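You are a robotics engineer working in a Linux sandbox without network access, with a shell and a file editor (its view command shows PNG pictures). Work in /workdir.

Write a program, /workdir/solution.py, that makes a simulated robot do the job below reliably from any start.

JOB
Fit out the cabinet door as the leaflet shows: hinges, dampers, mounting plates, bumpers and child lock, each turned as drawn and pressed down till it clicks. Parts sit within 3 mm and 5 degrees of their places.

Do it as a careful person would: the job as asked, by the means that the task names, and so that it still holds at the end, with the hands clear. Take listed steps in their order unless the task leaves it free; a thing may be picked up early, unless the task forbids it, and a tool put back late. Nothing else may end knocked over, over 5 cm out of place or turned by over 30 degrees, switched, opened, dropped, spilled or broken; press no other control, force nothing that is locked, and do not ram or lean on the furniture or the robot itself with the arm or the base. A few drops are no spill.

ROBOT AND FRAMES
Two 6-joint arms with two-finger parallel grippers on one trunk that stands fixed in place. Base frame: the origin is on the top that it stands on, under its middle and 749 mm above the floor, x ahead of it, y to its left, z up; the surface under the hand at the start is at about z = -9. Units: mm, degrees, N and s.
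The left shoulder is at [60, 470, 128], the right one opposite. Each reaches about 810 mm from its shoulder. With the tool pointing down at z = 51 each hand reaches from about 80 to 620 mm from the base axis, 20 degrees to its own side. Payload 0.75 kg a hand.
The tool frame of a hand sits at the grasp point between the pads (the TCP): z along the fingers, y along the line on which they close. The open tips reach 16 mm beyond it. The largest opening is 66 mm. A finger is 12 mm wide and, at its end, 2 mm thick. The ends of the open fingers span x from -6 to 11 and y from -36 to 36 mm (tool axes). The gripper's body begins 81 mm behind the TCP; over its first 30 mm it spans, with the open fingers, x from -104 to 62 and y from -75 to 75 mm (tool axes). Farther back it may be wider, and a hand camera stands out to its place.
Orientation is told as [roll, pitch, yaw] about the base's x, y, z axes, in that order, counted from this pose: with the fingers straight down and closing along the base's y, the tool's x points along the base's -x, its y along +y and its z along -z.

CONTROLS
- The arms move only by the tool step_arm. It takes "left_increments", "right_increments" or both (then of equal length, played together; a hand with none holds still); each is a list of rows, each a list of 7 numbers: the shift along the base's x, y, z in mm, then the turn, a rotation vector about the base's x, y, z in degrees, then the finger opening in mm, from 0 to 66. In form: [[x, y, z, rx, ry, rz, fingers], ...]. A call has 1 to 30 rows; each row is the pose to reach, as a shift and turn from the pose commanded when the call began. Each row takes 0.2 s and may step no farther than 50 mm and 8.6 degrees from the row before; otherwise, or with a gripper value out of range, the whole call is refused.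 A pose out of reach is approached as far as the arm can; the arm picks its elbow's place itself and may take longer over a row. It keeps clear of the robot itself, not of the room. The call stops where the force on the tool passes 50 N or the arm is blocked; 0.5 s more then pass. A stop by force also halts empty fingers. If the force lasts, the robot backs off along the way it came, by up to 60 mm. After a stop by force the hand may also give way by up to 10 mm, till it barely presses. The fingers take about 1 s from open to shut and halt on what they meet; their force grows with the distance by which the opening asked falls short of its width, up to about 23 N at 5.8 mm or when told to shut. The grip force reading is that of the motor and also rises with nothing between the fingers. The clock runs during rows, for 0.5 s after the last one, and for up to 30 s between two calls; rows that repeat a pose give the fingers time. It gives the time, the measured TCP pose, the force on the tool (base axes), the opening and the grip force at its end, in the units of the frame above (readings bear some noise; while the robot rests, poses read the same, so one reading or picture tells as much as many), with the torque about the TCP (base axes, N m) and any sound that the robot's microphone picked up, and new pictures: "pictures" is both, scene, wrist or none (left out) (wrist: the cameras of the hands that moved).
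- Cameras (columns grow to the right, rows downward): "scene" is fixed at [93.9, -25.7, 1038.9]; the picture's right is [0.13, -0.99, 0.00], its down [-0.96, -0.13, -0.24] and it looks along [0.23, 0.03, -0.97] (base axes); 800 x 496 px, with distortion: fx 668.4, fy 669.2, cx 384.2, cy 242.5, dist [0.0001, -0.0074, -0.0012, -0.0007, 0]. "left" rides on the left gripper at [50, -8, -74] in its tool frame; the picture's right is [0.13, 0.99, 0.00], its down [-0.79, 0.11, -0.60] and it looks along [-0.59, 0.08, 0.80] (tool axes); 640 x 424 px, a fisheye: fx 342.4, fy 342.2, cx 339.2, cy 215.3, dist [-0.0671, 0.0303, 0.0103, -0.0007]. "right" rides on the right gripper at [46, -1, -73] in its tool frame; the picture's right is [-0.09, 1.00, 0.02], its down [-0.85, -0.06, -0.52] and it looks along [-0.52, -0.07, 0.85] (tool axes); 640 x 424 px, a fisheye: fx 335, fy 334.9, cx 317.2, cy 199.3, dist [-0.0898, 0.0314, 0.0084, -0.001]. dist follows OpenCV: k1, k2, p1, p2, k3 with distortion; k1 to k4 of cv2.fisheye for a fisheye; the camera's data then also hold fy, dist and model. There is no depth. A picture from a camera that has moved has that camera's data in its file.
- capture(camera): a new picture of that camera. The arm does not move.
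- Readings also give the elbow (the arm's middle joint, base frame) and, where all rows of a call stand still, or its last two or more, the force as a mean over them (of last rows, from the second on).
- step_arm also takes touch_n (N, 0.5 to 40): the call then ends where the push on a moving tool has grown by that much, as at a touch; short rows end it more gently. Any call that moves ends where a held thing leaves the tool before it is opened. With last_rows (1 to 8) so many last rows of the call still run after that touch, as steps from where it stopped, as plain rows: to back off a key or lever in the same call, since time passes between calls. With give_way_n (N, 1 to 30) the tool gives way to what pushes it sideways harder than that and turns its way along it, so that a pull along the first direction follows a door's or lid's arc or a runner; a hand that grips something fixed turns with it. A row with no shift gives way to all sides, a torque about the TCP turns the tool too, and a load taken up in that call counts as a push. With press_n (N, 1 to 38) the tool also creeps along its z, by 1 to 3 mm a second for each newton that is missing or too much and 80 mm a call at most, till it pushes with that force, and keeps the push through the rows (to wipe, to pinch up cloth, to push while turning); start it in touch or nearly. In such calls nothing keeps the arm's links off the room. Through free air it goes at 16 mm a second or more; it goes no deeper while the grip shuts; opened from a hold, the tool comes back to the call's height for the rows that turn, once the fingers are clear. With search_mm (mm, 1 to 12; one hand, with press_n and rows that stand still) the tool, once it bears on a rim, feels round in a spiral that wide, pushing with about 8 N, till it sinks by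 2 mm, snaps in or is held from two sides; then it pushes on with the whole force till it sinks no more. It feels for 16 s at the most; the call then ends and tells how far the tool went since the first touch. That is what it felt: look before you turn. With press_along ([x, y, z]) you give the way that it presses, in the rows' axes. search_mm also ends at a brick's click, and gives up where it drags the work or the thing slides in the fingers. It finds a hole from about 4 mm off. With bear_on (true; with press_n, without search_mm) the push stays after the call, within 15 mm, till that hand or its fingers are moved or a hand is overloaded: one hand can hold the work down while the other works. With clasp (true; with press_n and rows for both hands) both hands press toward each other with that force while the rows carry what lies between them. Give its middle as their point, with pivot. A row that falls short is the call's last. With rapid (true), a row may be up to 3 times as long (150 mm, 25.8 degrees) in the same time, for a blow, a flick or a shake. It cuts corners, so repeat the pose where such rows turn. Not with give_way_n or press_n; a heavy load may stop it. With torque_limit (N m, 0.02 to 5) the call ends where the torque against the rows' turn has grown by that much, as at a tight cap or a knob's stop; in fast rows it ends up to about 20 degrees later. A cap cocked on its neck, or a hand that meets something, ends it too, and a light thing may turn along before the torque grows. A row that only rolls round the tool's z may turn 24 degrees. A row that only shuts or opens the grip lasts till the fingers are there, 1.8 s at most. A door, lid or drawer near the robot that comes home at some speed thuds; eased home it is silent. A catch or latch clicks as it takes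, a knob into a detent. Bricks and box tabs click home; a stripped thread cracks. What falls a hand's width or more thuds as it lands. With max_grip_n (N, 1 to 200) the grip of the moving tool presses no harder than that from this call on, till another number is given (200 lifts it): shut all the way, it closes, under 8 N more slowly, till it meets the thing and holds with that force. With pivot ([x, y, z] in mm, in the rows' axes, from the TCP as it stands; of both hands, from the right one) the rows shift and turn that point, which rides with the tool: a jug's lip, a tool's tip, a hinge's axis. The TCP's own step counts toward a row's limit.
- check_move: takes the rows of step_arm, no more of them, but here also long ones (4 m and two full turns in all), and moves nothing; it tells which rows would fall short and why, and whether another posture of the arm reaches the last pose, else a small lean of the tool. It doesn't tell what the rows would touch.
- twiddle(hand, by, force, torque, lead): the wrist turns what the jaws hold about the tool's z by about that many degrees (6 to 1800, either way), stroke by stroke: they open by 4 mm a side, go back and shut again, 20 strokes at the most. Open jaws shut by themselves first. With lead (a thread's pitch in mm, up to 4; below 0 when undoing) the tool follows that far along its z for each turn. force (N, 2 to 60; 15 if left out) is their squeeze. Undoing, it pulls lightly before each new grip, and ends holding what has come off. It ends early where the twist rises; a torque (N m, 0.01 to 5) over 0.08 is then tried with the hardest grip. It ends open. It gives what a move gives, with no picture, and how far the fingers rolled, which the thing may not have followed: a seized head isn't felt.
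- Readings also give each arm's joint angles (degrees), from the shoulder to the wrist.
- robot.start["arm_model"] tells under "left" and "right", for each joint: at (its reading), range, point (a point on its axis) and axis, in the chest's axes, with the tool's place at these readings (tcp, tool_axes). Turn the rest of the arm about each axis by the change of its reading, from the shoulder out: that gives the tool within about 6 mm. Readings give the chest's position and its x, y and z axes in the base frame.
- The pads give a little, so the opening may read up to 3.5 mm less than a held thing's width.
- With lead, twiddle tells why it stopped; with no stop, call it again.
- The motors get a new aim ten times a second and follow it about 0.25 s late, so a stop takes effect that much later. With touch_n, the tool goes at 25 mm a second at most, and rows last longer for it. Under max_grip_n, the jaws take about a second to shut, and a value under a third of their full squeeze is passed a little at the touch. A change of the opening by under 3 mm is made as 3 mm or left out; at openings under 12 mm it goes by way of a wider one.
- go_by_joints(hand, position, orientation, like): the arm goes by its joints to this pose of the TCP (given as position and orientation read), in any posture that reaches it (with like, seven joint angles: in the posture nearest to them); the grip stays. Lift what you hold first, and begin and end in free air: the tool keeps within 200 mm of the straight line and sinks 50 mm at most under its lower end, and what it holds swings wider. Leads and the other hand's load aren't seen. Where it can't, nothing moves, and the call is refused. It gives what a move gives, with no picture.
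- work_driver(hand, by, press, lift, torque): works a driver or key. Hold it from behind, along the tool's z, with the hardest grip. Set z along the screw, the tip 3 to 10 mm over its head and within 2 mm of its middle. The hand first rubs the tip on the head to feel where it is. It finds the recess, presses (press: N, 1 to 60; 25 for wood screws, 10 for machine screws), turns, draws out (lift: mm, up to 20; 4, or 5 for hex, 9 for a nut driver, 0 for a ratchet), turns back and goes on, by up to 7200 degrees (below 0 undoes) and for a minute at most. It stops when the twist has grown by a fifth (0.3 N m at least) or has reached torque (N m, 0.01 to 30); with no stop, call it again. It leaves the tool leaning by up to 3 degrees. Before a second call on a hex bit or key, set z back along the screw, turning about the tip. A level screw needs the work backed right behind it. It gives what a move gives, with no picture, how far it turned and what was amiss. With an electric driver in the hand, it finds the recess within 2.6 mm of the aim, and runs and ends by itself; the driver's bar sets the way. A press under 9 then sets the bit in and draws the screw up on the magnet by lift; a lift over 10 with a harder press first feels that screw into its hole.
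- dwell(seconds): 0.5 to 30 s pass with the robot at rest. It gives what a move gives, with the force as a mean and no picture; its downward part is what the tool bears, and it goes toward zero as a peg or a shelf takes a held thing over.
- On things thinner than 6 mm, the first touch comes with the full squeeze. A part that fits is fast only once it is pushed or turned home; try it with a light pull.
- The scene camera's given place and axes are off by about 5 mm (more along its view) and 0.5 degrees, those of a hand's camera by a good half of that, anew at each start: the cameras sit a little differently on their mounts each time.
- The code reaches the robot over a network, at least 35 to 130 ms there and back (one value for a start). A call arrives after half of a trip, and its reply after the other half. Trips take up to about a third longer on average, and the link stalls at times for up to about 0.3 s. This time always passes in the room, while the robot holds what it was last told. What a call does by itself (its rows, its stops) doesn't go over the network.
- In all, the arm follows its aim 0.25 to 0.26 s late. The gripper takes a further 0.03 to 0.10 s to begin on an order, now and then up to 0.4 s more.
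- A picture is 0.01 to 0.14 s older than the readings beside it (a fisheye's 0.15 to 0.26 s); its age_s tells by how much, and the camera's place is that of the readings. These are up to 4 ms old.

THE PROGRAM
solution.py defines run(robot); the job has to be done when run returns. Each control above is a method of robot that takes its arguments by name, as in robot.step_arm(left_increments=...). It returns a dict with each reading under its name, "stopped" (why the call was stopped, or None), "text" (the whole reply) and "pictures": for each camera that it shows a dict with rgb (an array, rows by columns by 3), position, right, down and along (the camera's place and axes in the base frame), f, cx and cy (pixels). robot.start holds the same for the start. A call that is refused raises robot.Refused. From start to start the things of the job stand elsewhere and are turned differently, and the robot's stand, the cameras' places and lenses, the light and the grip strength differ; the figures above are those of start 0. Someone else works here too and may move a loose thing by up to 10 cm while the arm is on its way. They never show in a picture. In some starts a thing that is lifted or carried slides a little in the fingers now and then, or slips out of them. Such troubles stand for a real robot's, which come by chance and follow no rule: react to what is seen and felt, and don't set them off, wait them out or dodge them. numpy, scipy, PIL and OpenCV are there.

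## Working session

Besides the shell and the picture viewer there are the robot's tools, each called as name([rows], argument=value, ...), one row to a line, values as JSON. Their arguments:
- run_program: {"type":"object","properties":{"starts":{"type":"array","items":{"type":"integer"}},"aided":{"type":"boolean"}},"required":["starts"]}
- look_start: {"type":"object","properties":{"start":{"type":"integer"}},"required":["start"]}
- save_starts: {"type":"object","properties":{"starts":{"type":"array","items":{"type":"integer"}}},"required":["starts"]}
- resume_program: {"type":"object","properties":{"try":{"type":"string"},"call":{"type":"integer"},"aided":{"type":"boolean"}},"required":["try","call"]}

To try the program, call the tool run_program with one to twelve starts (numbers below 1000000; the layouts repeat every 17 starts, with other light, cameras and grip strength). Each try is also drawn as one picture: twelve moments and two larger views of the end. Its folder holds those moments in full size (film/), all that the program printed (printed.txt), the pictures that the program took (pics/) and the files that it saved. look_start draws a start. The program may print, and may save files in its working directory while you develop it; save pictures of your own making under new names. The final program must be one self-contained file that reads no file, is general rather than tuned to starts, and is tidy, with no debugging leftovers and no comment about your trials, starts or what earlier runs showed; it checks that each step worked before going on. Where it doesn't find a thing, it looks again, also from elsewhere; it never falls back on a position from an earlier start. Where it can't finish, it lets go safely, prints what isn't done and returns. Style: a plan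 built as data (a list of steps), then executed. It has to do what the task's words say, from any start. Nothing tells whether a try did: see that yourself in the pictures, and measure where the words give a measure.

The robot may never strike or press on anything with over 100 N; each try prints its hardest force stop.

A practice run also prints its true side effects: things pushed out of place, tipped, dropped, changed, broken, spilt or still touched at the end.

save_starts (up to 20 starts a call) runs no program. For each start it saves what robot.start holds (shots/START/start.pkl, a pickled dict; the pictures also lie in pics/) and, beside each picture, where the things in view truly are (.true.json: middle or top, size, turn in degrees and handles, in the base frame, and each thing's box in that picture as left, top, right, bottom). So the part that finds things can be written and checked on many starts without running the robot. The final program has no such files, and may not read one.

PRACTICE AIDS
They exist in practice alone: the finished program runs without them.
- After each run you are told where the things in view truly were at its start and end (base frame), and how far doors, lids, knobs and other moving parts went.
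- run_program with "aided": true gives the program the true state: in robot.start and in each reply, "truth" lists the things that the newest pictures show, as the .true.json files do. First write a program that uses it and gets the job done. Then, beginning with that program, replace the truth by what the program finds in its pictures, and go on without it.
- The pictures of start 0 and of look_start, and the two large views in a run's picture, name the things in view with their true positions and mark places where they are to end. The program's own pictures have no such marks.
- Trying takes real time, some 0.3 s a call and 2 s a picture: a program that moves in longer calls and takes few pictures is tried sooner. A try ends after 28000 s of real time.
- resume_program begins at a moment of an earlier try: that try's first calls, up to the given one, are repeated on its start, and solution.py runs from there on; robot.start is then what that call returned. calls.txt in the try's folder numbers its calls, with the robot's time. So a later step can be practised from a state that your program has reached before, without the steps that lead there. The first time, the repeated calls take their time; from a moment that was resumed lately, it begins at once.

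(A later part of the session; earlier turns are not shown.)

```bash
cd /workdir && export OMP_NUM_THREADS=1 OPENBLAS_NUM_THREADS=1; cat dev/pv.py; ls runs/046_start380/pics | sort -n | tail -1; python dev/pv.py 046_start380 420 187 30 50 850 1700
```

```text
"""pv.py RUN x y z half [from_call to_call] : crops of the program's own pictures that look at a point"""
import sys, glob, json, os, numpy as np, cv2
from vw import *
def pics(run):
    calls = [l.split() for l in open(f'/workdir/runs/{run}/calls.txt')]
    caps = [(int(c[0]), float(c[1])) for c in calls if c[-1] == 'capture']
    files = sorted((f for f in glob.glob(f'/workdir/runs/{run}/pics/*.json') if not os.path.basename(f).startswith('000_')), key=lambda f: int(os.path.basename(f).split('_')[0]))
    return [dict(json.load(open(f)), file=f[:-4] + 'png', call=c, t=t) for (c, t), f in zip(caps, files)]
def rgb(c):
    c['rgb'] = cv2.imread(c['file'])[..., ::-1].copy(); return c
if __name__ == '__main__':
    run = sys.argv[1]; P = np.array(sys.argv[2:5], float); half = float(sys.argv[5]); a, b = (int(x) for x in (sys.argv[6:8] or (0, 99999)))
    L = []
    for c in pics(run):
        uv = proj(c, P)
        if a <= c['call'] <= b and 30 < uv[0] < 610 and 20 < uv[1] < 260 and all(np.linalg.norm(np.subtract(c['position'], o['position'])) > 25 for o in L): L.append(c)
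    L = sorted(L, key=lambda c: np.linalg.norm(c['position'] - P))[:int(os.environ.get('N', 12))]
    sheet([crop(rgb(c), P, half) for c in L], 4, labels=['%d %s' % (c['call'], np.round(c['position']).astype(int)) for c in L], gamma=.7)
1627_left.png
```

View /workdir/tmp/m.png

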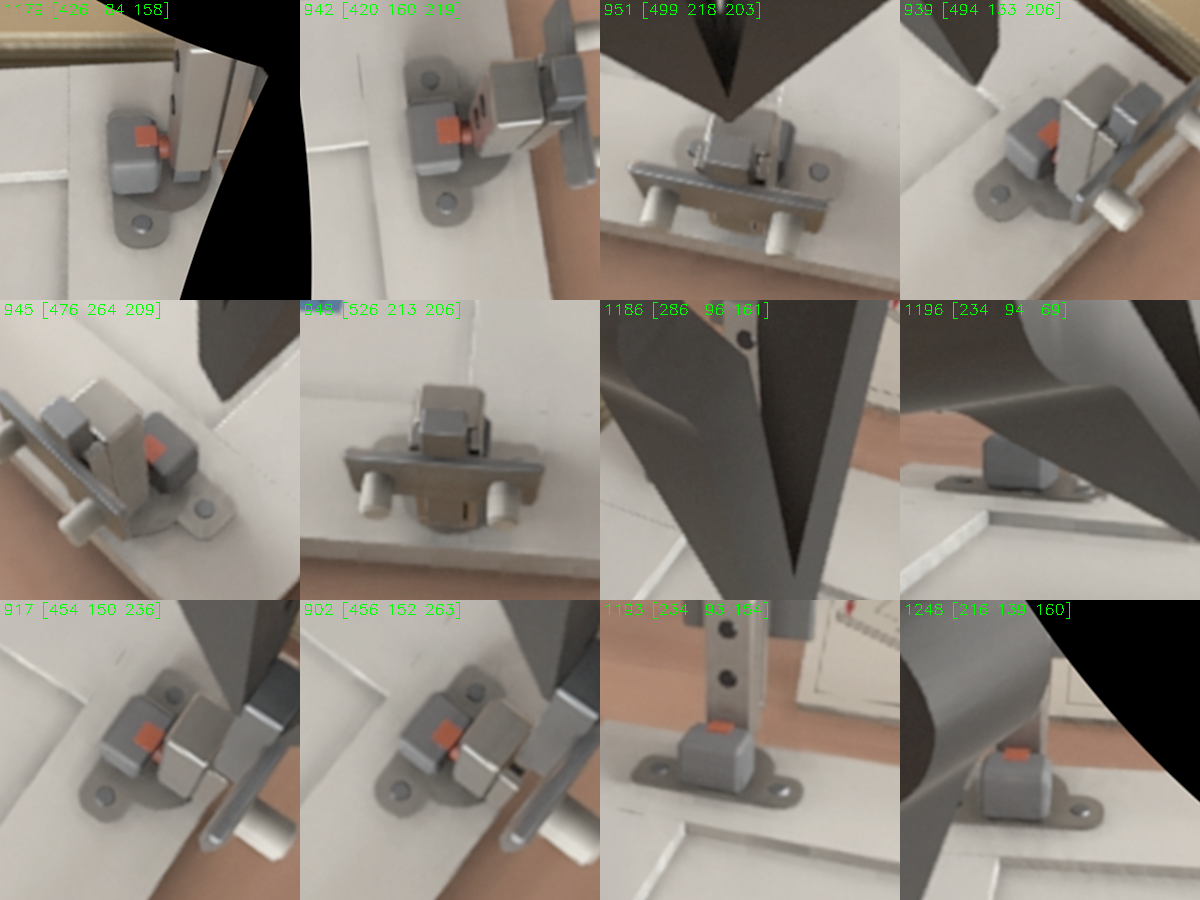

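View /workdir/runs/046_start381/film.png

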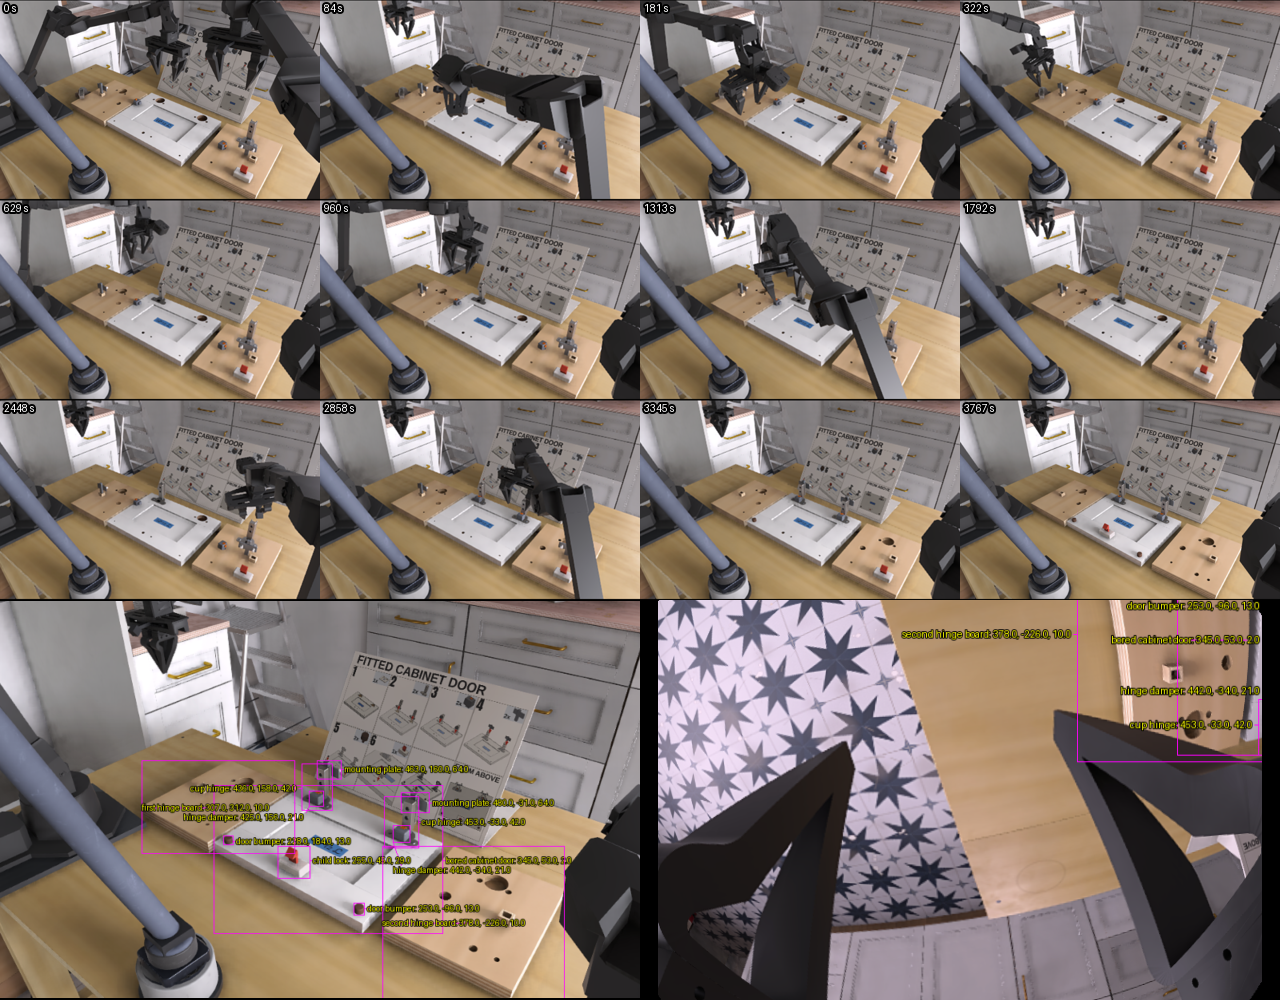

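save_starts(starts=[381,383])

```text
shots/381: start.pkl, pics/000_scene.true.json, pics/000_right.true.json, pics/000_left.true.json
shots/383: start.pkl, pics/000_scene.true.json, pics/000_right.true.json, pics/000_left.true.json
```

```bash
cd /workdir && export OMP_NUM_THREADS=1 OPENBLAS_NUM_THREADS=1; python dev/j1.py 046_start381 270 560 | grep -v "^   " | cut -c1-110 | awk 'NR<14 || (NR>40 && NR<54) || NR>80'; grep -n "^def examine" -A42 src/76_parts.py; grep -n "^class Fit" -A32 src/40_vision.py;  grep -n "^def fit_shape" -A45 src/40_vision.py
```

```text
677 677
277 pic 313 left [352.3  57.8 112.3] [ 59.1  37.4  57.  -11.4  92.9 -60.4] tilt 14
280 pic 316 left [444.7 156.4 183.1] [  43.1   23.8   66.    -9.8   84.6 -132.6] tilt 11
284 pic 321 left [442.7 155.6  99.6] [  43.3   26.    78.6  -10.4   70.3 -129.6] tilt 11
308 pic 346 left [421.2 187.1 110.5] [  37.8    5.   113.8    1.4   27.8 -134.4] tilt 33
311 pic 349 left [417.3 163.4 121.4] [ 47.8  25.8  75.7 -17.2  82.3  -9.4] tilt 17
315 pic 353 left [418.8 152.3 117.7] [42.3 26.9 72.9 -1.9 81.8 72.6] tilt 2
318 pic 356 left [422.9 124.9 112.8] [ 50.2  33.5  64.5 -16.9  86.7 142. ] tilt 17
321 pic 360 left [166.5 -33.1 186.9] [ 78.7  45.2  27.8  -1.8 115.   50.4] tilt 8
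324 pic 363 left [351.8  49.1 194.4] [ 56.   44.1  28.2  -2.  115.   50.1] tilt 8
327 pic 366 left [490.3 187.9 185.8] [ 34.   45.6  27.2  -2.3 115.4  50.1] tilt 8
330 pic 369 left [479.9 460.8 193.1] [ 2.1 16.8 74.4 -1.8 95.7 50.1] tilt 7
334 pic 373 left [444.  301.1 187.7] [24.7 17.4 74.7 -2.1 95.8 50.8] tilt 8
425 pic 468 left [420.7 187.6 111.3] [  37.9    4.8  113.9    0.9   27.8 -134.3] tilt 33
428 pic 471 left [302.1  15.  188. ] [ 62.7  45.4  27.1  -2.1 115.1 -49.9] tilt 8
431 pic 474 left [456.9 145.7 195.5] [ 40.   44.1  28.   -2.1 115.  -49.6] tilt 7
434 pic 477 left [552.7 316.3 189. ] [ 18.1  45.6  26.6  -2.2 115.2 -49.4] tilt 8
437 pic 480 left [465.9 577.  194.9] [-13.9  16.7  74.2  -1.7  96.  -49.8] tilt 7
440 pic 483 left [476.8 415.7 188.7] [  8.3  17.1  74.9  -1.9  95.2 -50. ] tilt 7
443 pic 487 left [425.3 261.6 189.2] [ 30.7  17.5  74.3  -2.1  95.9 -49.4] tilt 8
446 pic 490 left [325.8 145.1 191.7] [ 51.7  16.9  74.6  -2.1  95.7 -49.7] tilt 7
449 pic 493 left [190.5  71.9 186.2] [ 72.8  17.3  75.1  -1.9  95.5 -49.7] tilt 8
452 pic 496 left [151.7 167.9 191.9] [ 74.4  -3.  100.8  -2.1  89.5 -49.5] tilt 8
455 pic 499 left [281.3 247.9 190. ] [ 46.5  -3.5 101.7  -2.1  89.  -49.1] tilt 8
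458 pic 502 left [360.2 376.9 188.6] [ 18.4  -2.9 101.4  -1.8  89.3 -49.6] tilt 8
461 pic 505 left [368.  528.7 193.1] [ -9.7  -3.7 101.4  -1.8  89.3 -49.9] tilt 7
556 pic 603 left [476.3 518.1 193.5] [-5.8 16.8 74.3 -1.6 96.1  0.4] tilt 7
559 pic 606 left [463.8 356.7 189.5] [16.6 16.9 75.  -2.  95.3  0.2] tilt 8
231:def examine(world, spot, former=None):
232-    """Looks closely at a spot and returns the part that is there: the one that was thought to be, or a lacking one."""
233-    views = close_views(world, spot, 110 if {"hinge", "plate"} & set(world.lacking()) else 55)
234-    watch(world, views)
235-    kinds, hints, fits = world.lacking(), [], []
236-    if former:
237-        world.parts.remove(former)
238-        kinds, hints = [former.kind], [former.pose]
239-    for ups in (RESTS.get, leanings):
240-        fits += [(kind, recognise(world, kind, spot, views, ups(kind), hints)) for kind in kinds]
241-        kind, fit = max(fits, key=lambda item: item[1].merit + item[1].evidence)
242-        if fit.score > 0.5 and fit.merit >= 6:
243-            break
244-    say("examine", spot.round(), kind, len(views), len(fits), "%.2f/%d/%d" % (fit.score, fit.merit, fit.evidence), "up", fit.pose[2, :3], *(["off", degs(offset_of(fit.pose, former.pose))] if former else []))  #D
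245-    keep("examine", views, world, kind=kind, pose=fit.pose, spot=spot, hints=hints)  #D
246-    if fit.evidence < 6 or fit.score < (0.33 if kind == "bumper" else 0.41):
247-        world.searched.append((spot, fit.evidence > 2))
248-        return None
249-    world.parts.append(replace(former, pose=fit.pose) if former else Thing(kind, world.shapes[kind], fit.pose))
250-    return world.parts[-1]
251-
252-
253-def seek_parts(world, views):
254-    """Finds the lacking parts in views from above, with a closer look at the likeliest spots."""
255-    visited = []
256-    world.surveys.append(None)
257-    for _, kind, spot in sorted(find_parts(world, views), key=lambda doubt: -doubt[0]):
258-        known = visited + [part.centre for part in world.parts if not part.clicked]
259-        if kind in world.lacking() and len(visited) < 8 and all(np.linalg.norm((spot - other)[:2]) > 14 for other in known):
260-            visited.append(spot)
261-            examine(world, spot)
262-    world.surveys[-1] = world.lacking()
263-    say("lacking", world.lacking())  #D
264-
265-
266-def is_gone(world, part, views):
267-    """Whether the views show that a part is no longer where it was."""
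268-    views = best_views([world.screened(view, part) for view in views], apply(part.pose, part.shape.cloud[::9, :3]), 4)
269-    return fit_shape(part.shape, part.pose, views, stiffness(1, 2), (3, 2)).merit < 0
270-
271-
272-def survey(world):
273-    """Looks over the whole table for what has been moved or lost."""
120:class Fit:
121-    pose: np.ndarray
122-    score: float = 0.0        # share of the visible edges that the pictures confirm
123-    support: float = 0.0      # amount of confirmed edge
124-    merit: float = 0.0        # the same, beyond what chance would give
125-    evidence: float = 0.0     # the same again, with faint edges counting as much as strong ones
126-    information: np.ndarray = field(default_factory=lambda: np.zeros((6, 6)))
127-
128-
129-def fit_shape(shape, T, views, prior, reaches=(10, 6, 3, 2), anchor=None):
130-    """Moves a shape until its edges lie on those of the pictures; prior ties it to anchor."""
131-    anchor = T if anchor is None else anchor
132-    for reach in reaches:
133-        traces = [t for t in (Trace(shape, T, view, reach) for view in views) if len(t.points)]
134-        if not traces:
135-            return Fit(T)
136-        slopes = np.vstack([trace.jacobian(T) for trace in traces])
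137-        weights = np.concatenate([trace.weights for trace in traces])
138-        for width in np.maximum(reach * np.array([1.0, 0.8, 0.6, 0.5]), 1.5):
139-            errors, merits = np.hstack([trace.match(trace.moved(T), width) for trace in traces])
140-            weighted = slopes.T * (weights * merits / (0.4 * width) ** 2)
141-            information = weighted @ slopes
142-            T = nudged(T, np.linalg.solve(information + prior, weighted @ errors - prior @ offset_of(T, anchor)))
143-    merits = np.concatenate([trace.match(trace.moved(T), 2.0)[1] for trace in traces])
144-    support, evidence = weights @ merits, weights @ np.minimum(2 * merits - 0.5, 0.5)
145-    return Fit(T, support / (weights.sum() + 1), support, support - 0.35 * weights.sum(), evidence, information)
146-
147-
148-def swung(shape, T, view, span=40):
149-    """The pose, swung about the camera by up to span pixels to where its edges agree best."""
150-    trace = Trace(shape, T, view, 1.4 * span)
151-    if not len(trace.points):
152-        return T
129:def fit_shape(shape, T, views, prior, reaches=(10, 6, 3, 2), anchor=None):
130-    """Moves a shape until its edges lie on those of the pictures; prior ties it to anchor."""
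131-    anchor = T if anchor is None else anchor
132-    for reach in reaches:
133-        traces = [t for t in (Trace(shape, T, view, reach) for view in views) if len(t.points)]
134-        if not traces:
135-            return Fit(T)
136-        slopes = np.vstack([trace.jacobian(T) for trace in traces])
137-        weights = np.concatenate([trace.weights for trace in traces])
138-        for width in np.maximum(reach * np.array([1.0, 0.8, 0.6, 0.5]), 1.5):
139-            errors, merits = np.hstack([trace.match(trace.moved(T), width) for trace in traces])
140-            weighted = slopes.T * (weights * merits / (0.4 * width) ** 2)
141-            information = weighted @ slopes
142-            T = nudged(T, np.linalg.solve(information + prior, weighted @ errors - prior @ offset_of(T, anchor)))
143-    merits = np.concatenate([trace.match(trace.moved(T), 2.0)[1] for trace in traces])
144-    support, evidence = weights @ merits, weights @ np.minimum(2 * merits - 0.5, 0.5)
145-    return Fit(T, support / (weights.sum() + 1), support, support - 0.35 * weights.sum(), evidence, information)
146-
147-
148-def swung(shape, T, view, span=40):
149-    """The pose, swung about the camera by up to span pixels to where its edges agree best."""
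150-    trace = Trace(shape, T, view, 1.4 * span)
151-    if not len(trace.points):
152-        return T
153-    shifts = np.array(list(itertools.product(range(-span, span + 1, 3), repeat=2)))
154-    best = max(shifts, key=lambda shift: trace.weights @ trace.match(trace.normals @ shift, 4.0)[1])
155-    middle = trace.pixels.mean(0)
156-    rotation = cv2.Rodrigues(np.cross(view.rays(middle), view.rays(middle + best)))[0]
157-    return pose(rotation, view.eye - rotation @ view.eye) @ T
158-
159-
```

```bash
cd /workdir && export OMP_NUM_THREADS=1 OPENBLAS_NUM_THREADS=1; grep -n "^def close_views" -A40 src/76_parts.py; sed -n 60,118p src/40_vision.py; python - <<'E'
import cv2, numpy as np
ims=[cv2.imread(f'/workdir/runs/046_start381/pics/{n}_left.png') for n in (346,349,353,356)]
cv2.imwrite('/workdir/tmp/m.png',np.vstack([np.hstack(ims[:2]),np.hstack(ims[2:])]))
E
python dev/j1.py 046_start381 400 1750 | grep -v "^   " | awk -F'[][]' '{split($2,a," "); if (a[3]<170) print}' | cut -c1-110
```

```text
184:def close_views(world, spot, height):
185-    """Pictures of a spot from all round, from other sides each time, with the hand at least that high over the table.
186-
187-    A nearly straight elbow is avoided, since the camera's place is less certain with it."""
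188-    arm = world.nearest_arm(spot)
189-    if arm.load is None:
190-        arm.opening = 66.0
191-    cloud, postures, eyes = world.cloud(arm), [], []
192-    for yaw in ((-130, -45, 45, 130), (-155, -75, 10, 95), (-95, -10, 75, 155))[len(world.searches(spot)) % 3]:
193-        choices = []
194-        for twist, lean, roll in itertools.product((0, -25, 25), (0, -15, 15, 35), (0, -15, 15)):
195-            for distance in (165, 190, 215, 245, 280):
196-                T = viewpoint(world, arm, spot, distance, yaw + twist, lean, roll, 26 if arm.load is None else 10)
197-                eye, q = apply(T, world.calibration.mount(arm.side)[:3, 3]), arm.solve(T)
198-                hand = placed(cloud, T)
199-                if arm.linkage.margin(q) > 1 and hand[:, 2].min() > world.table + height and world.clearance(hand) > 22:
200-                    strain = 0.4 * np.abs([twist, lean, roll]).sum() + 8 * max(41 - q[2], 0)
201-                    choices.append((sight_cost(world, spot, eye, eyes) + strain, q, eye))
202-                    break
203-        if choices:
204-            _, q, eye = min(choices, key=lambda choice: choice[0])
205-            postures.append(q)
206-            eyes.append(eye)
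207-    views = []
208-    for q in sorted(postures, key=lambda q: q[5] * -np.sign(arm.joints[5])):
209-        world.travel(arm, q)
210-        views.append(world.look(arm))
211-    return views
212-
213-
214-def find_parts(world, views):
215-    """Adds the lacking parts that the views show plainly; returns the doubtful spots with their promise."""
216-    chart, doubts = Chart(), []
217-    for kind in world.lacking():
218-        for odd, spot in odd_spots(world, chart, oddness(world, views, chart), world.shapes[kind].radius):
219-            if kind in world.lacking():
220-                fit = recognise(world, kind, spot, views, RESTS[kind])
221-                part = Thing(kind, world.shapes[kind], fit.pose)
222-                if fit.merit > 12 and kind != "bumper" and not world.searches(part.centre):
223-                    world.parts.append(part)
224-                else:
        return seen

    def colours(self, pixels):
        """Colours at a two-dimensional array of pixel positions."""
        return cv2.remap(self.smooth, pixels.astype(np.float32), None, cv2.INTER_LINEAR,
                         borderMode=cv2.BORDER_REPLICATE)


class Trace:
    """The visible edges of a shape in one view, and the picture's edges beside them."""

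    def __init__(self, shape, T, view, reach):
        self.view = view
        index, points, contour = shape.outline(apply(inverse(T), view.eye))
        seen = view.sees(apply(T, points))
        self.index, self.points, self.contour = index[seen], points[seen], contour[seen]
        self.pixels = view.project(apply(T, self.points))
        along = view.project(apply(T, self.points + 0.1 * shape.tangents[self.index])) - self.pixels
        span = np.linalg.norm(along, axis=1) * 10 * shape.lengths[self.index]
        self.weights = np.minimum(span, 6) / 6 * np.where(self.contour | shape.flat[self.index], 1, 0.4)
        self.normals = unit(along)[:, ::-1] * (1, -1)
        if len(self.points) and reach:
            self._search(unit(along), int(reach))

    def _search(self, along, reach):
        """Finds the strongest edges on each sample's normal that run the way the model's does."""
        steps = np.arange(-reach - 2, reach + 3)
        line = self.pixels[:, None] + steps[:, None] * self.normals[:, None]
        before, centre, after = (self.view.colours(line + side * along[:, None]) for side in (-1.5, 0, 1.5))
        profile = (before + centre + after) / 3
        across = np.linalg.norm(profile[:, 2:] - profile[:, :-2], axis=2) / 2
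        lengthwise = np.linalg.norm(after - before, axis=2)[:, 2:-2] / 3
        left, peak, right = across[:, :-2], across[:, 1:-1], across[:, 2:]
        floor = 0.025 * profile[:, 2:-2].mean(2) + 0.8 * self.view.grain
        strength = peak ** 2 / (peak ** 2 + floor ** 2 + 4 * lengthwise ** 2) * ((peak >= left) & (peak > right))
        place = steps[2:-2] + np.clip(0.5 * (right - left) / np.maximum(2 * peak - left - right, 1e-6), -0.5, 0.5)
        best = np.argsort(-strength, axis=1)[:, :4]
        self.strengths = np.take_along_axis(strength, best, 1)
        self.places = np.take_along_axis(place, best, 1)

    def moved(self, T):
        """Pixels by which each sample has moved along its normal at another pose."""
        return ((self.view.project(apply(T, self.points)) - self.pixels) * self.normals).sum(1)

    def match(self, moved, width):
        """Distance to each sample's best edge, and how well that edge agrees (0 to 1)."""
        errors = self.places - moved[:, None]
        merits = self.strengths / (1 + (errors / width) ** 2) ** 2
        rows, best = np.arange(len(errors)), merits.argmax(1)
        return errors[rows, best], merits[rows, best]

    def jacobian(self, T):
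        """Motion of the samples for a nudge of the pose."""
        places = apply(T, self.points)
        slope = np.stack([((self.view.project(places + 0.05 * axis) - self.pixels) * self.normals).sum(1) / 0.05
                          for axis in T[:3, :3].T], 1)
        return np.c_[slope, np.cross(self.points, slope)]


677 677
416 pic 458 left [421.  120.8 113.9] [ 50.6  33.7  64.  -16.8  86.9 141.8] tilt 17
419 pic 462 left [419.1 151.8 120.1] [42.3 26.5 73.  -1.9 81.5 72.6] tilt 2
422 pic 465 left [418.1 161.6 123.4] [ 47.8  26.   74.9 -17.   82.6  -9.3] tilt 17
425 pic 468 left [420.7 187.6 111.3] [  37.9    4.8  113.9    0.9   27.8 -134.3] tilt 33
533 pic 579 left [419.2 185.9 110.4] [  38.2    4.9  114.     0.7   27.8 -134.1] tilt 33
536 pic 583 left [417.6 162.3 120.7] [ 47.8  26.   75.6 -17.1  82.1  -9.4] tilt 17
540 pic 587 left [417.5 151.9 118.1] [42.6 26.7 73.2 -2.1 81.6 72.8] tilt 3
543 pic 590 left [421.6 124.4 112.5] [ 50.4  33.2  65.  -16.9  86.3 142. ] tilt 17
650 pic 700 right [435.1 -86.5  76.8] [ 44.8  39.2  59.6   2.4  80.1 133.9] tilt 3
653 pic 703 right [ 409.6 -113.    75.8] [44.5 31.1 74.1  2.7 73.7 48.8] tilt 3
656 pic 706 right [ 426.3 -136.1   75.4] [ 41.3  30.3  75.5   2.6  73.1 -19.4] tilt 3
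660 pic 710 right [ 462.6 -116.3   75. ] [  40.3   39.6   59.3    2.8   80.5 -130.5] tilt 3
667 pic 718 left [422.2 122.2 114. ] [ 50.5  33.5  64.2 -16.9  86.7 141.9] tilt 17
670 pic 721 left [418.1 152.6 121.3] [42.3 26.3 73.2 -1.8 81.7 72.5] tilt 2
674 pic 725 left [416.3 163.2 122.3] [ 47.8  25.6  75.8 -17.1  82.3  -9.4] tilt 17
678 pic 729 left [420.1 187.7 110.8] [  37.8    4.7  114.2    1.3   27.5 -134.5] tilt 34
777 pic 830 right [ 465.6 -112.9   75.9] [  40.4   40.3   57.8    2.5   80.9 -130.4] tilt 3
780 pic 833 right [ 420.2 -121.2   77.1] [ 49.   32.5  72.3 -12.7  76.2 -33.3] tilt 12
784 pic 838 right [ 408.8 -108.4   76.3] [45.  31.6 73.1  2.8 74.2 48.6] tilt 3
787 pic 841 right [ 409.1 -100.3   75.1] [ 46.2  23.6  88.4   1.5  52.  110.4] tilt 16
793 pic 847 left [420.1 185.4 110.9] [  38.2    4.9  113.8    0.7   27.7 -133.6] tilt 34
796 pic 850 left [417.2 161.8 120.9] [ 47.8  26.1  75.4 -17.   82.4  -9.5] tilt 17
799 pic 853 left [417.8 151.4 118.8] [42.5 26.8 72.9 -2.1 81.9 72.8] tilt 3
802 pic 856 left [421.2 124.8 111.4] [ 50.3  33.4  64.9 -16.8  86.5 141.9] tilt 17
911 pic 967 left [419.6 186.2 111.6] [  38.     4.8  113.9    1.2   27.9 -134.4] tilt 33
914 pic 970 left [418.6 161.6 120.6] [ 47.7  26.3  75.1 -16.9  82.4  -9.5] tilt 17
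917 pic 973 left [418.1 150.9 118.7] [42.5 26.9 72.7 -1.9 81.9 72.7] tilt 2
920 pic 977 left [421.8 124.3 112. ] [ 50.3  33.4  64.8 -16.8  86.5 141.9] tilt 17
1028 pic 1087 left [398.3 325.7  98. ] [  24.1    7.4  106.2   -2.    67.9 -131.4] tilt 2
1031 pic 1090 left [374.5 340.4  98.7] [ 23.5   2.4 112.7  -2.   66.2 -47.2] tilt 2
1034 pic 1093 left [358.2 316.6  98.8] [ 28.4   1.5 113.7  -2.1  65.9  47.7] tilt 2
1037 pic 1096 left [380.9 298.8  98. ] [ 29.1   6.7 107.1  -2.1  67.7 133.5] tilt 2
1043 pic 1102 right [ 463.8 -113.8   76.1] [  40.4   40.1   58.2    2.7   81.  -130.3] tilt 3
1046 pic 1105 right [ 424.9 -136.9   75.7] [ 41.4  30.1  75.9   2.7  73.1 -19.5] tilt 3
1049 pic 1108 right [ 408.8 -112.4   74.2] [44.7 31.3 74.   2.7 73.8 48.9] tilt 3
1052 pic 1111 right [432.7 -86.7  75. ] [ 44.9  39.2  60.    2.6  80.2 134. ] tilt 3
1058 pic 1117 left [419.9 186.2 111.4] [  38.1    4.9  113.7    0.9   28.2 -134.1] tilt 33
1061 pic 1120 left [417.3 161.6 119.7] [ 47.9  26.   75.6 -17.1  82.   -9.5] tilt 17
1064 pic 1123 left [418.5 151.9 118. ] [42.4 26.7 73.2 -1.9 81.5 72.5] tilt 2
1068 pic 1128 left [422.4 124.9 110.8] [ 50.2  33.5  64.8 -16.9  86.4 142.1] tilt 17
1168 pic 1229 left [420.8 185.7 110.5] [  38.1    5.1  113.7    0.5   27.8 -133.4] tilt 33
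1171 pic 1232 left [417.5 162.6 119.2] [ 47.7  26.   75.8 -17.   81.9  -9.3] tilt 17
1175 pic 1236 left [418.2 152.2 118.4] [42.4 26.7 73.1 -1.9 81.7 72.5] tilt 2
1178 pic 1239 left [422.1 124.  112.2] [ 50.3  33.7  64.3 -16.9  86.9 141.9] tilt 17
1285 pic 1348 left [421.2 122.4 112.7] [ 50.5  33.4  64.7 -16.8  86.4 142. ] tilt 17
1288 pic 1351 left [418.1 151.5 120.8] [42.5 26.4 73.1 -2.1 81.6 72.9] tilt 2
1291 pic 1354 left [417.  163.3 123. ] [ 47.7  25.7  75.6 -17.   82.4  -9.4] tilt 17
1294 pic 1357 left [421.2 187.3 110.3] [  37.9    5.   113.8    0.6   27.8 -134.2] tilt 33
1399 pic 1463 right [438.4 -87.3  77. ] [ 44.4  39.7  58.7   2.5  80.6 133.9] tilt 3
1402 pic 1466 right [ 410.7 -111.1   75.8] [44.6 31.5 73.4  2.9 74.  48.9] tilt 3
1405 pic 1469 right [ 426.7 -108.7   76.1] [ 48.7  49.3  43.2 -10.9 102.8 -15.2] tilt 19
1408 pic 1472 right [ 465.9 -116.4   76.5] [  40.    39.7   58.7    2.8   80.5 -130.5] tilt 3
1415 pic 1480 left [420.1 122.4 113.2] [ 50.6  33.2  64.9 -16.7  86.3 141.9] tilt 17
1418 pic 1483 left [417.7 151.8 120.3] [42.5 26.5 73.1 -1.9 81.7 72.6] tilt 2
1421 pic 1486 left [416.7 162.3 122.4] [ 47.9  25.8  75.5 -17.2  82.4  -9.2] tilt 17
1425 pic 1490 left [421.3 187.1 112.2] [  37.9    4.8  113.7    0.7   28.  -133.6] tilt 34
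1525 pic 1591 left [421.2 122.9 113.2] [ 50.5  33.1  65.  -17.   86.1 142.2] tilt 17
1528 pic 1594 left [417.7 151.3 120.4] [42.5 26.3 73.3 -1.9 81.4 72.6] tilt 2
1531 pic 1597 left [418.  162.8 122.1] [ 47.8  25.9  75.5 -17.2  82.3  -9.3] tilt 17
1534 pic 1600 left [420.9 186.8 111. ] [  37.9    4.9  113.8    0.9   27.8 -133.9] tilt 33
1643 pic 1710 left [421.3 186.  110.3] [  38.     5.1  113.8    0.9   27.5 -134. ] tilt 34
1646 pic 1713 left [417.6 163.2 119.1] [ 47.7  26.   75.9 -17.1  81.9  -9.3] tilt 17
1649 pic 1716 left [417.7 151.9 119.4] [42.4 26.8 72.7 -1.9 82.2 72.6] tilt 3
1652 pic 1719 left [422.2 124.5 112.4] [ 50.3  33.4  64.7 -16.8  86.5 142. ] tilt 17
```

View /workdir/tmp/m.png

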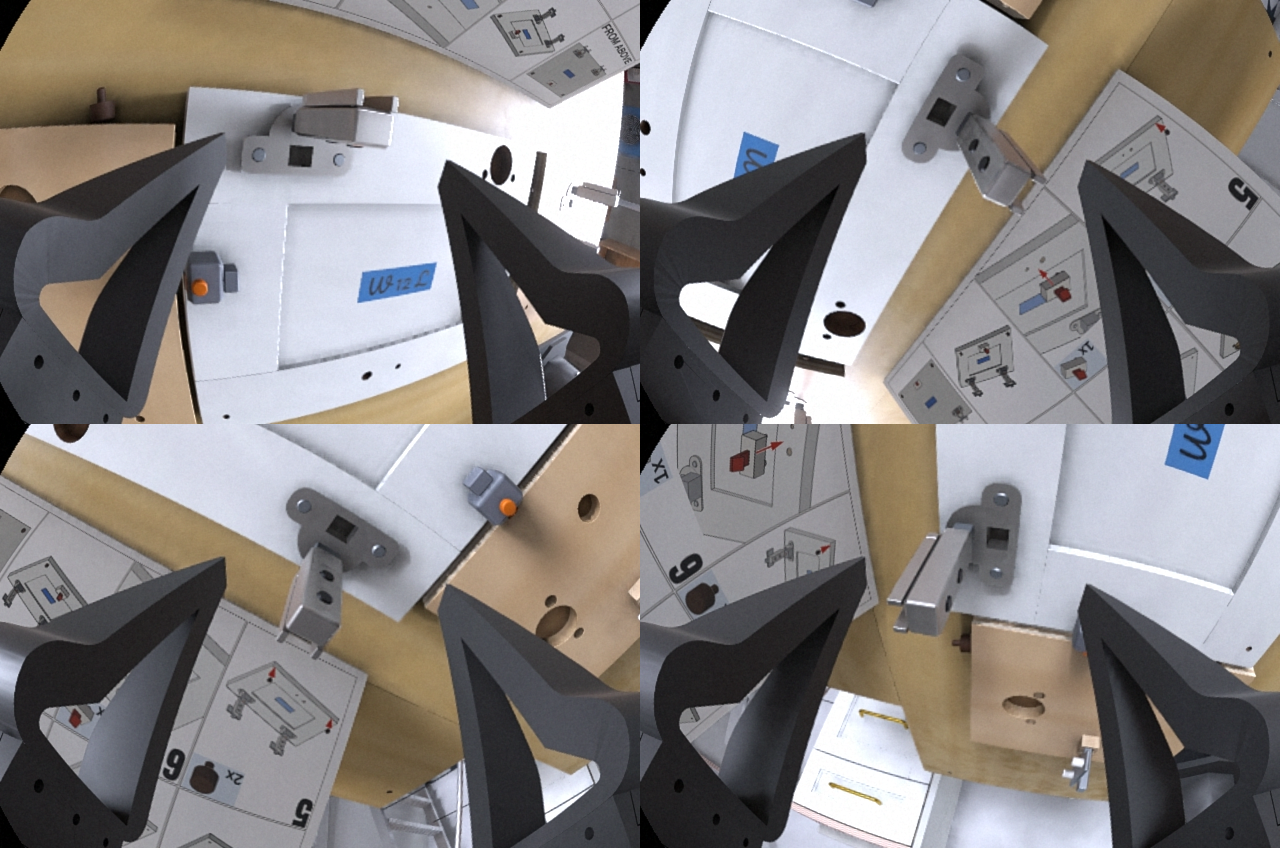

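```bash
cd /workdir && ls src && wc -l src/* && cat src/74_survey.py
```

```text
10_geometry.py
20_solids.py
30_models.py
40_vision.py
50_kinematics.py
60_arm.py
70_world.py
72_calibrate.py
74_survey.py
76_parts.py
80_planner.py
84_handling.py
90_job.py
    87 src/10_geometry.py
   175 src/20_solids.py
   148 src/30_models.py
   159 src/40_vision.py
   161 src/50_kinematics.py
   171 src/60_arm.py
   214 src/70_world.py
   126 src/72_calibrate.py
   118 src/74_survey.py
   284 src/76_parts.py
   307 src/80_planner.py
   247 src/84_handling.py
   172 src/90_job.py
  2369 total
# ---------------------------------------------------------------- finding the boards and the leaflet

class Chart:
    """A grid over the table; its rows run along y and its columns along x."""

    CELL = 2.0

    def __init__(self, low=(0, -660), high=(660, 660)):
        self.places = np.stack(np.meshgrid(*(np.arange(a, b, self.CELL) for a, b in zip(low, high))), -1)

    def points(self, heights):
        return np.dstack([self.places, heights * np.ones(self.places.shape[:2])])

    def over(self, thing, margin):
        """The cells on a thing's footprint."""
        local = apply(inverse(thing.pose), self.points(thing.centre[2])) - thing.shape.centre
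        return (abs(local) - thing.shape.half).max(2) < margin

    def edges(self, views, plane, feature=np.array):
        """The edges that the views agree on in the xy plane of a pose, as vectors of twice their normal's angle."""
        points, total, count = apply(plane, self.points(0)), 0, 0.5
        for view in views:
            seen = view.sees(points.reshape(-1, 3)).reshape(*points.shape[:2], 1)
            image = feature(np.log(view.colours(view.project(points)) + 8))
            slope = np.atleast_3d(cv2.Sobel(image, -1, 1, 0) + 1j * cv2.Sobel(image, -1, 0, 1))
            doubled = (slope ** 2).mean(2) / ((abs(slope) ** 2).mean(2) + 0.05)
            total, count = total + seen * np.dstack([doubled.real, doubled.imag]), count + seen
        return (total / count).astype(np.float32)

    def match(self, edges, points, tangents, yaws):
        """The place and yaw at which an outline agrees best with the edges, and how well."""
        half = int(np.linalg.norm(points[:, :2], axis=1).max() / self.CELL) + 2
        padded, results = np.pad(edges, ((half, half), (half, half), (0, 0))), []
        for yaw in yaws:
            cells = ((points @ turn(Z, yaw).T)[:, :2] / self.CELL).round().astype(int) + half
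            doubled = 2 * (np.arctan2(tangents[:, 1], tangents[:, 0]) + np.radians(yaw + 90))
            template = np.zeros((2 * half + 1, 2 * half + 1, 2), np.float32)
            template[cells[:, 1], cells[:, 0]] = np.c_[np.cos(doubled), np.sin(doubled)] / len(points)
            _, merit, _, (column, row) = cv2.minMaxLoc(cv2.matchTemplate(padded, template, cv2.TM_CCORR))
            results.append((merit, pose(turn(Z, yaw), (*self.places[row, column], 0))))
        return max(results, key=lambda result: result[0])


def find_leaflet(world, views):
    """The leaflet as a wedge that leans back from the long edge between paper and table, and ends at its side edges."""
    chart = Chart((world.door.centre[0], -400), (720, 400))
    edges = chart.edges(views, pose(None, (world.table + 1) * Z), lambda image: image[..., 2] - image[..., 0])
    edges[chart.over(world.door, 8)] = 0
    line = np.arange(-195, 196, 3.0)[:, None] * Y
    T = shifted(chart.match(edges, line, np.tile(Y, (len(line), 1)), np.arange(-25, 25, 0.5))[1], world.table * Z)
    sheet = Chart((10, -290), (200, 290))
    sides = -cv2.blur(sheet.edges(views, T @ pose(turn(Y, -55)))[..., 0].mean(1), (1, 3)).ravel()
    pairs = itertools.combinations(zip(sheet.places[:, 0, 1], sides), 2)
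    _, low, high = max((a + b, low, high) for (low, a), (high, b) in pairs if 375 < high - low < 430)
    wedge = Solid([(x, y, z) for y in (low - 7, high + 7) for x, z in ((-4, 0), (220, 0), (175, 270), (220, 270))], "white")
    return Thing("leaflet", Shape([wedge], spacing=500), T)


def find_boards(world, views):
    """Adds the boards that show in the views and are not known yet."""
    chart, shape, top = Chart(), world.shapes[BOARDS[0]], BOARD_TOP * world.scale
    edges = chart.edges(views, pose(None, (world.table + top) * Z))
    rim = (abs(shape.points[:, 2] - top) < 0.1) & ~shape.flat
    while kinds := set(BOARDS) - {slab.kind for slab in world.slabs.values()}:
        for slab in world.slabs.values():
            edges[chart.over(slab, 4)] = 0
        _, T = chart.match(edges, shape.points[rim], shape.tangents[rim], np.arange(0, 180, 1.5))
        T = shifted(T, world.table * Z)
        near = best_views(views, apply(T, shape.corners), 8)
        fits = {(kind, flip): fit_shape(world.shapes[kind], T @ pose(turn(Z, flip)), near, stiffness((5, 5, 1), (0.2, 0.2, 3)), (6, 3, 2))
                for kind in sorted(kinds) for flip in (0, 180)}
        (kind, _), fit = max(fits.items(), key=lambda item: item[1].score)
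        if fit.score < 0.45:
            return
        world.add_slab(kind, fit.pose)


def locate(world, slab, views):
    """A slab's fit near its last place, or None if the views show too little of that."""
    shape, level = slab.shape, stiffness((5, 5, 0.02), (0.01, 0.01, 2))
    views = [world.screened(view, slab) for view in best_views(views, apply(slab.pose, shape.cloud[::9, :3]), 6)]
    still = fit_shape(shape, slab.pose, views, stiffness((1, 1, 0.02), (0.01, 0.01, 0.3)), (4, 3, 2))
    if still.support - still.merit < 12:
        return None
    fits = [fit_shape(shape, slab.pose, views, level, (14, 8, 4, 2))]
    if fits[0].score < 0.68:
        chart = Chart(slab.centre[:2] - shape.radius - 120, slab.centre[:2] + shape.radius + 120)
        top = (DOOR_TOP if slab.kind == "door" else BOARD_TOP) * world.scale
        rim = abs(shape.points[:, 2] - top) < 0.1
        edges = chart.edges(views, pose(None, (world.table + top) * Z))
        for other in set(world.slabs.values()) - {slab}:
            edges[chart.over(other, 3)] = 0
        _, T = chart.match(edges, shape.points[rim], shape.tangents[rim], heading(slab.pose) + np.arange(-45, 46, 1.5))
        fits.append(fit_shape(shape, shifted(T, world.table * Z), views, level, (10, 6, 3, 2)))
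    best = max(fits, key=lambda fit: fit.merit)
    note(slab.kind[0] + " %.2f/%d" % (still.score, still.merit))  #D
    return best if best.score > 0.55 and best.merit > max(1.2 * still.merit, 0) + 8 else still


def watch(world, views):
    """Follows the slabs' small shifts; a slab that has been moved farther calls for a new survey."""
    for slab in world.slabs.values():
        if fit := locate(world, slab, views):
            way = np.linalg.norm(apply(fit.pose, slab.shape.corners) - apply(slab.pose, slab.shape.corners), axis=1).max()
            note("%.1f" % way)  #D
            if fit.score > 0.55 and fit.merit > 15:
                world.shift(slab, fit.pose)
            if fit.score < 0.27 or way > 8:
                world.stale = True
                raise Trouble(f"the {slab.kind} has been moved")


def best_views(views, points, count):
    """The views that show most of the points from nearest by."""
    merits = [view.sees(points).mean() / np.linalg.norm(view.eye - points.mean(0)) ** 2 for view in views]
    return [views[i] for i in np.argsort(merits)[::-1][:count] if merits[i] > 0]
```

```bash
cd /workdir && cat runs/046_start381/printed.txt; cmp solution.py tmp/final_v8.py && echo same
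```

```text
fit the first hinge: the right board has been moved
fit the first hinge: the right board has been moved
fit the first hinge: the right board has been moved
fit the first hinge: the right board has been moved
fit the first hinge: the right board has been moved
fit the first hinge: the right board has been moved
fit the first hinge: the right board has been moved
fit the first hinge: the right board has been moved
fit the first hinge: the right board has been moved
fit the first hinge: the right board has been moved
fit the first hinge: the right board has been moved
fit the first hinge: the right board has been moved
The door is fitted out.
same
```

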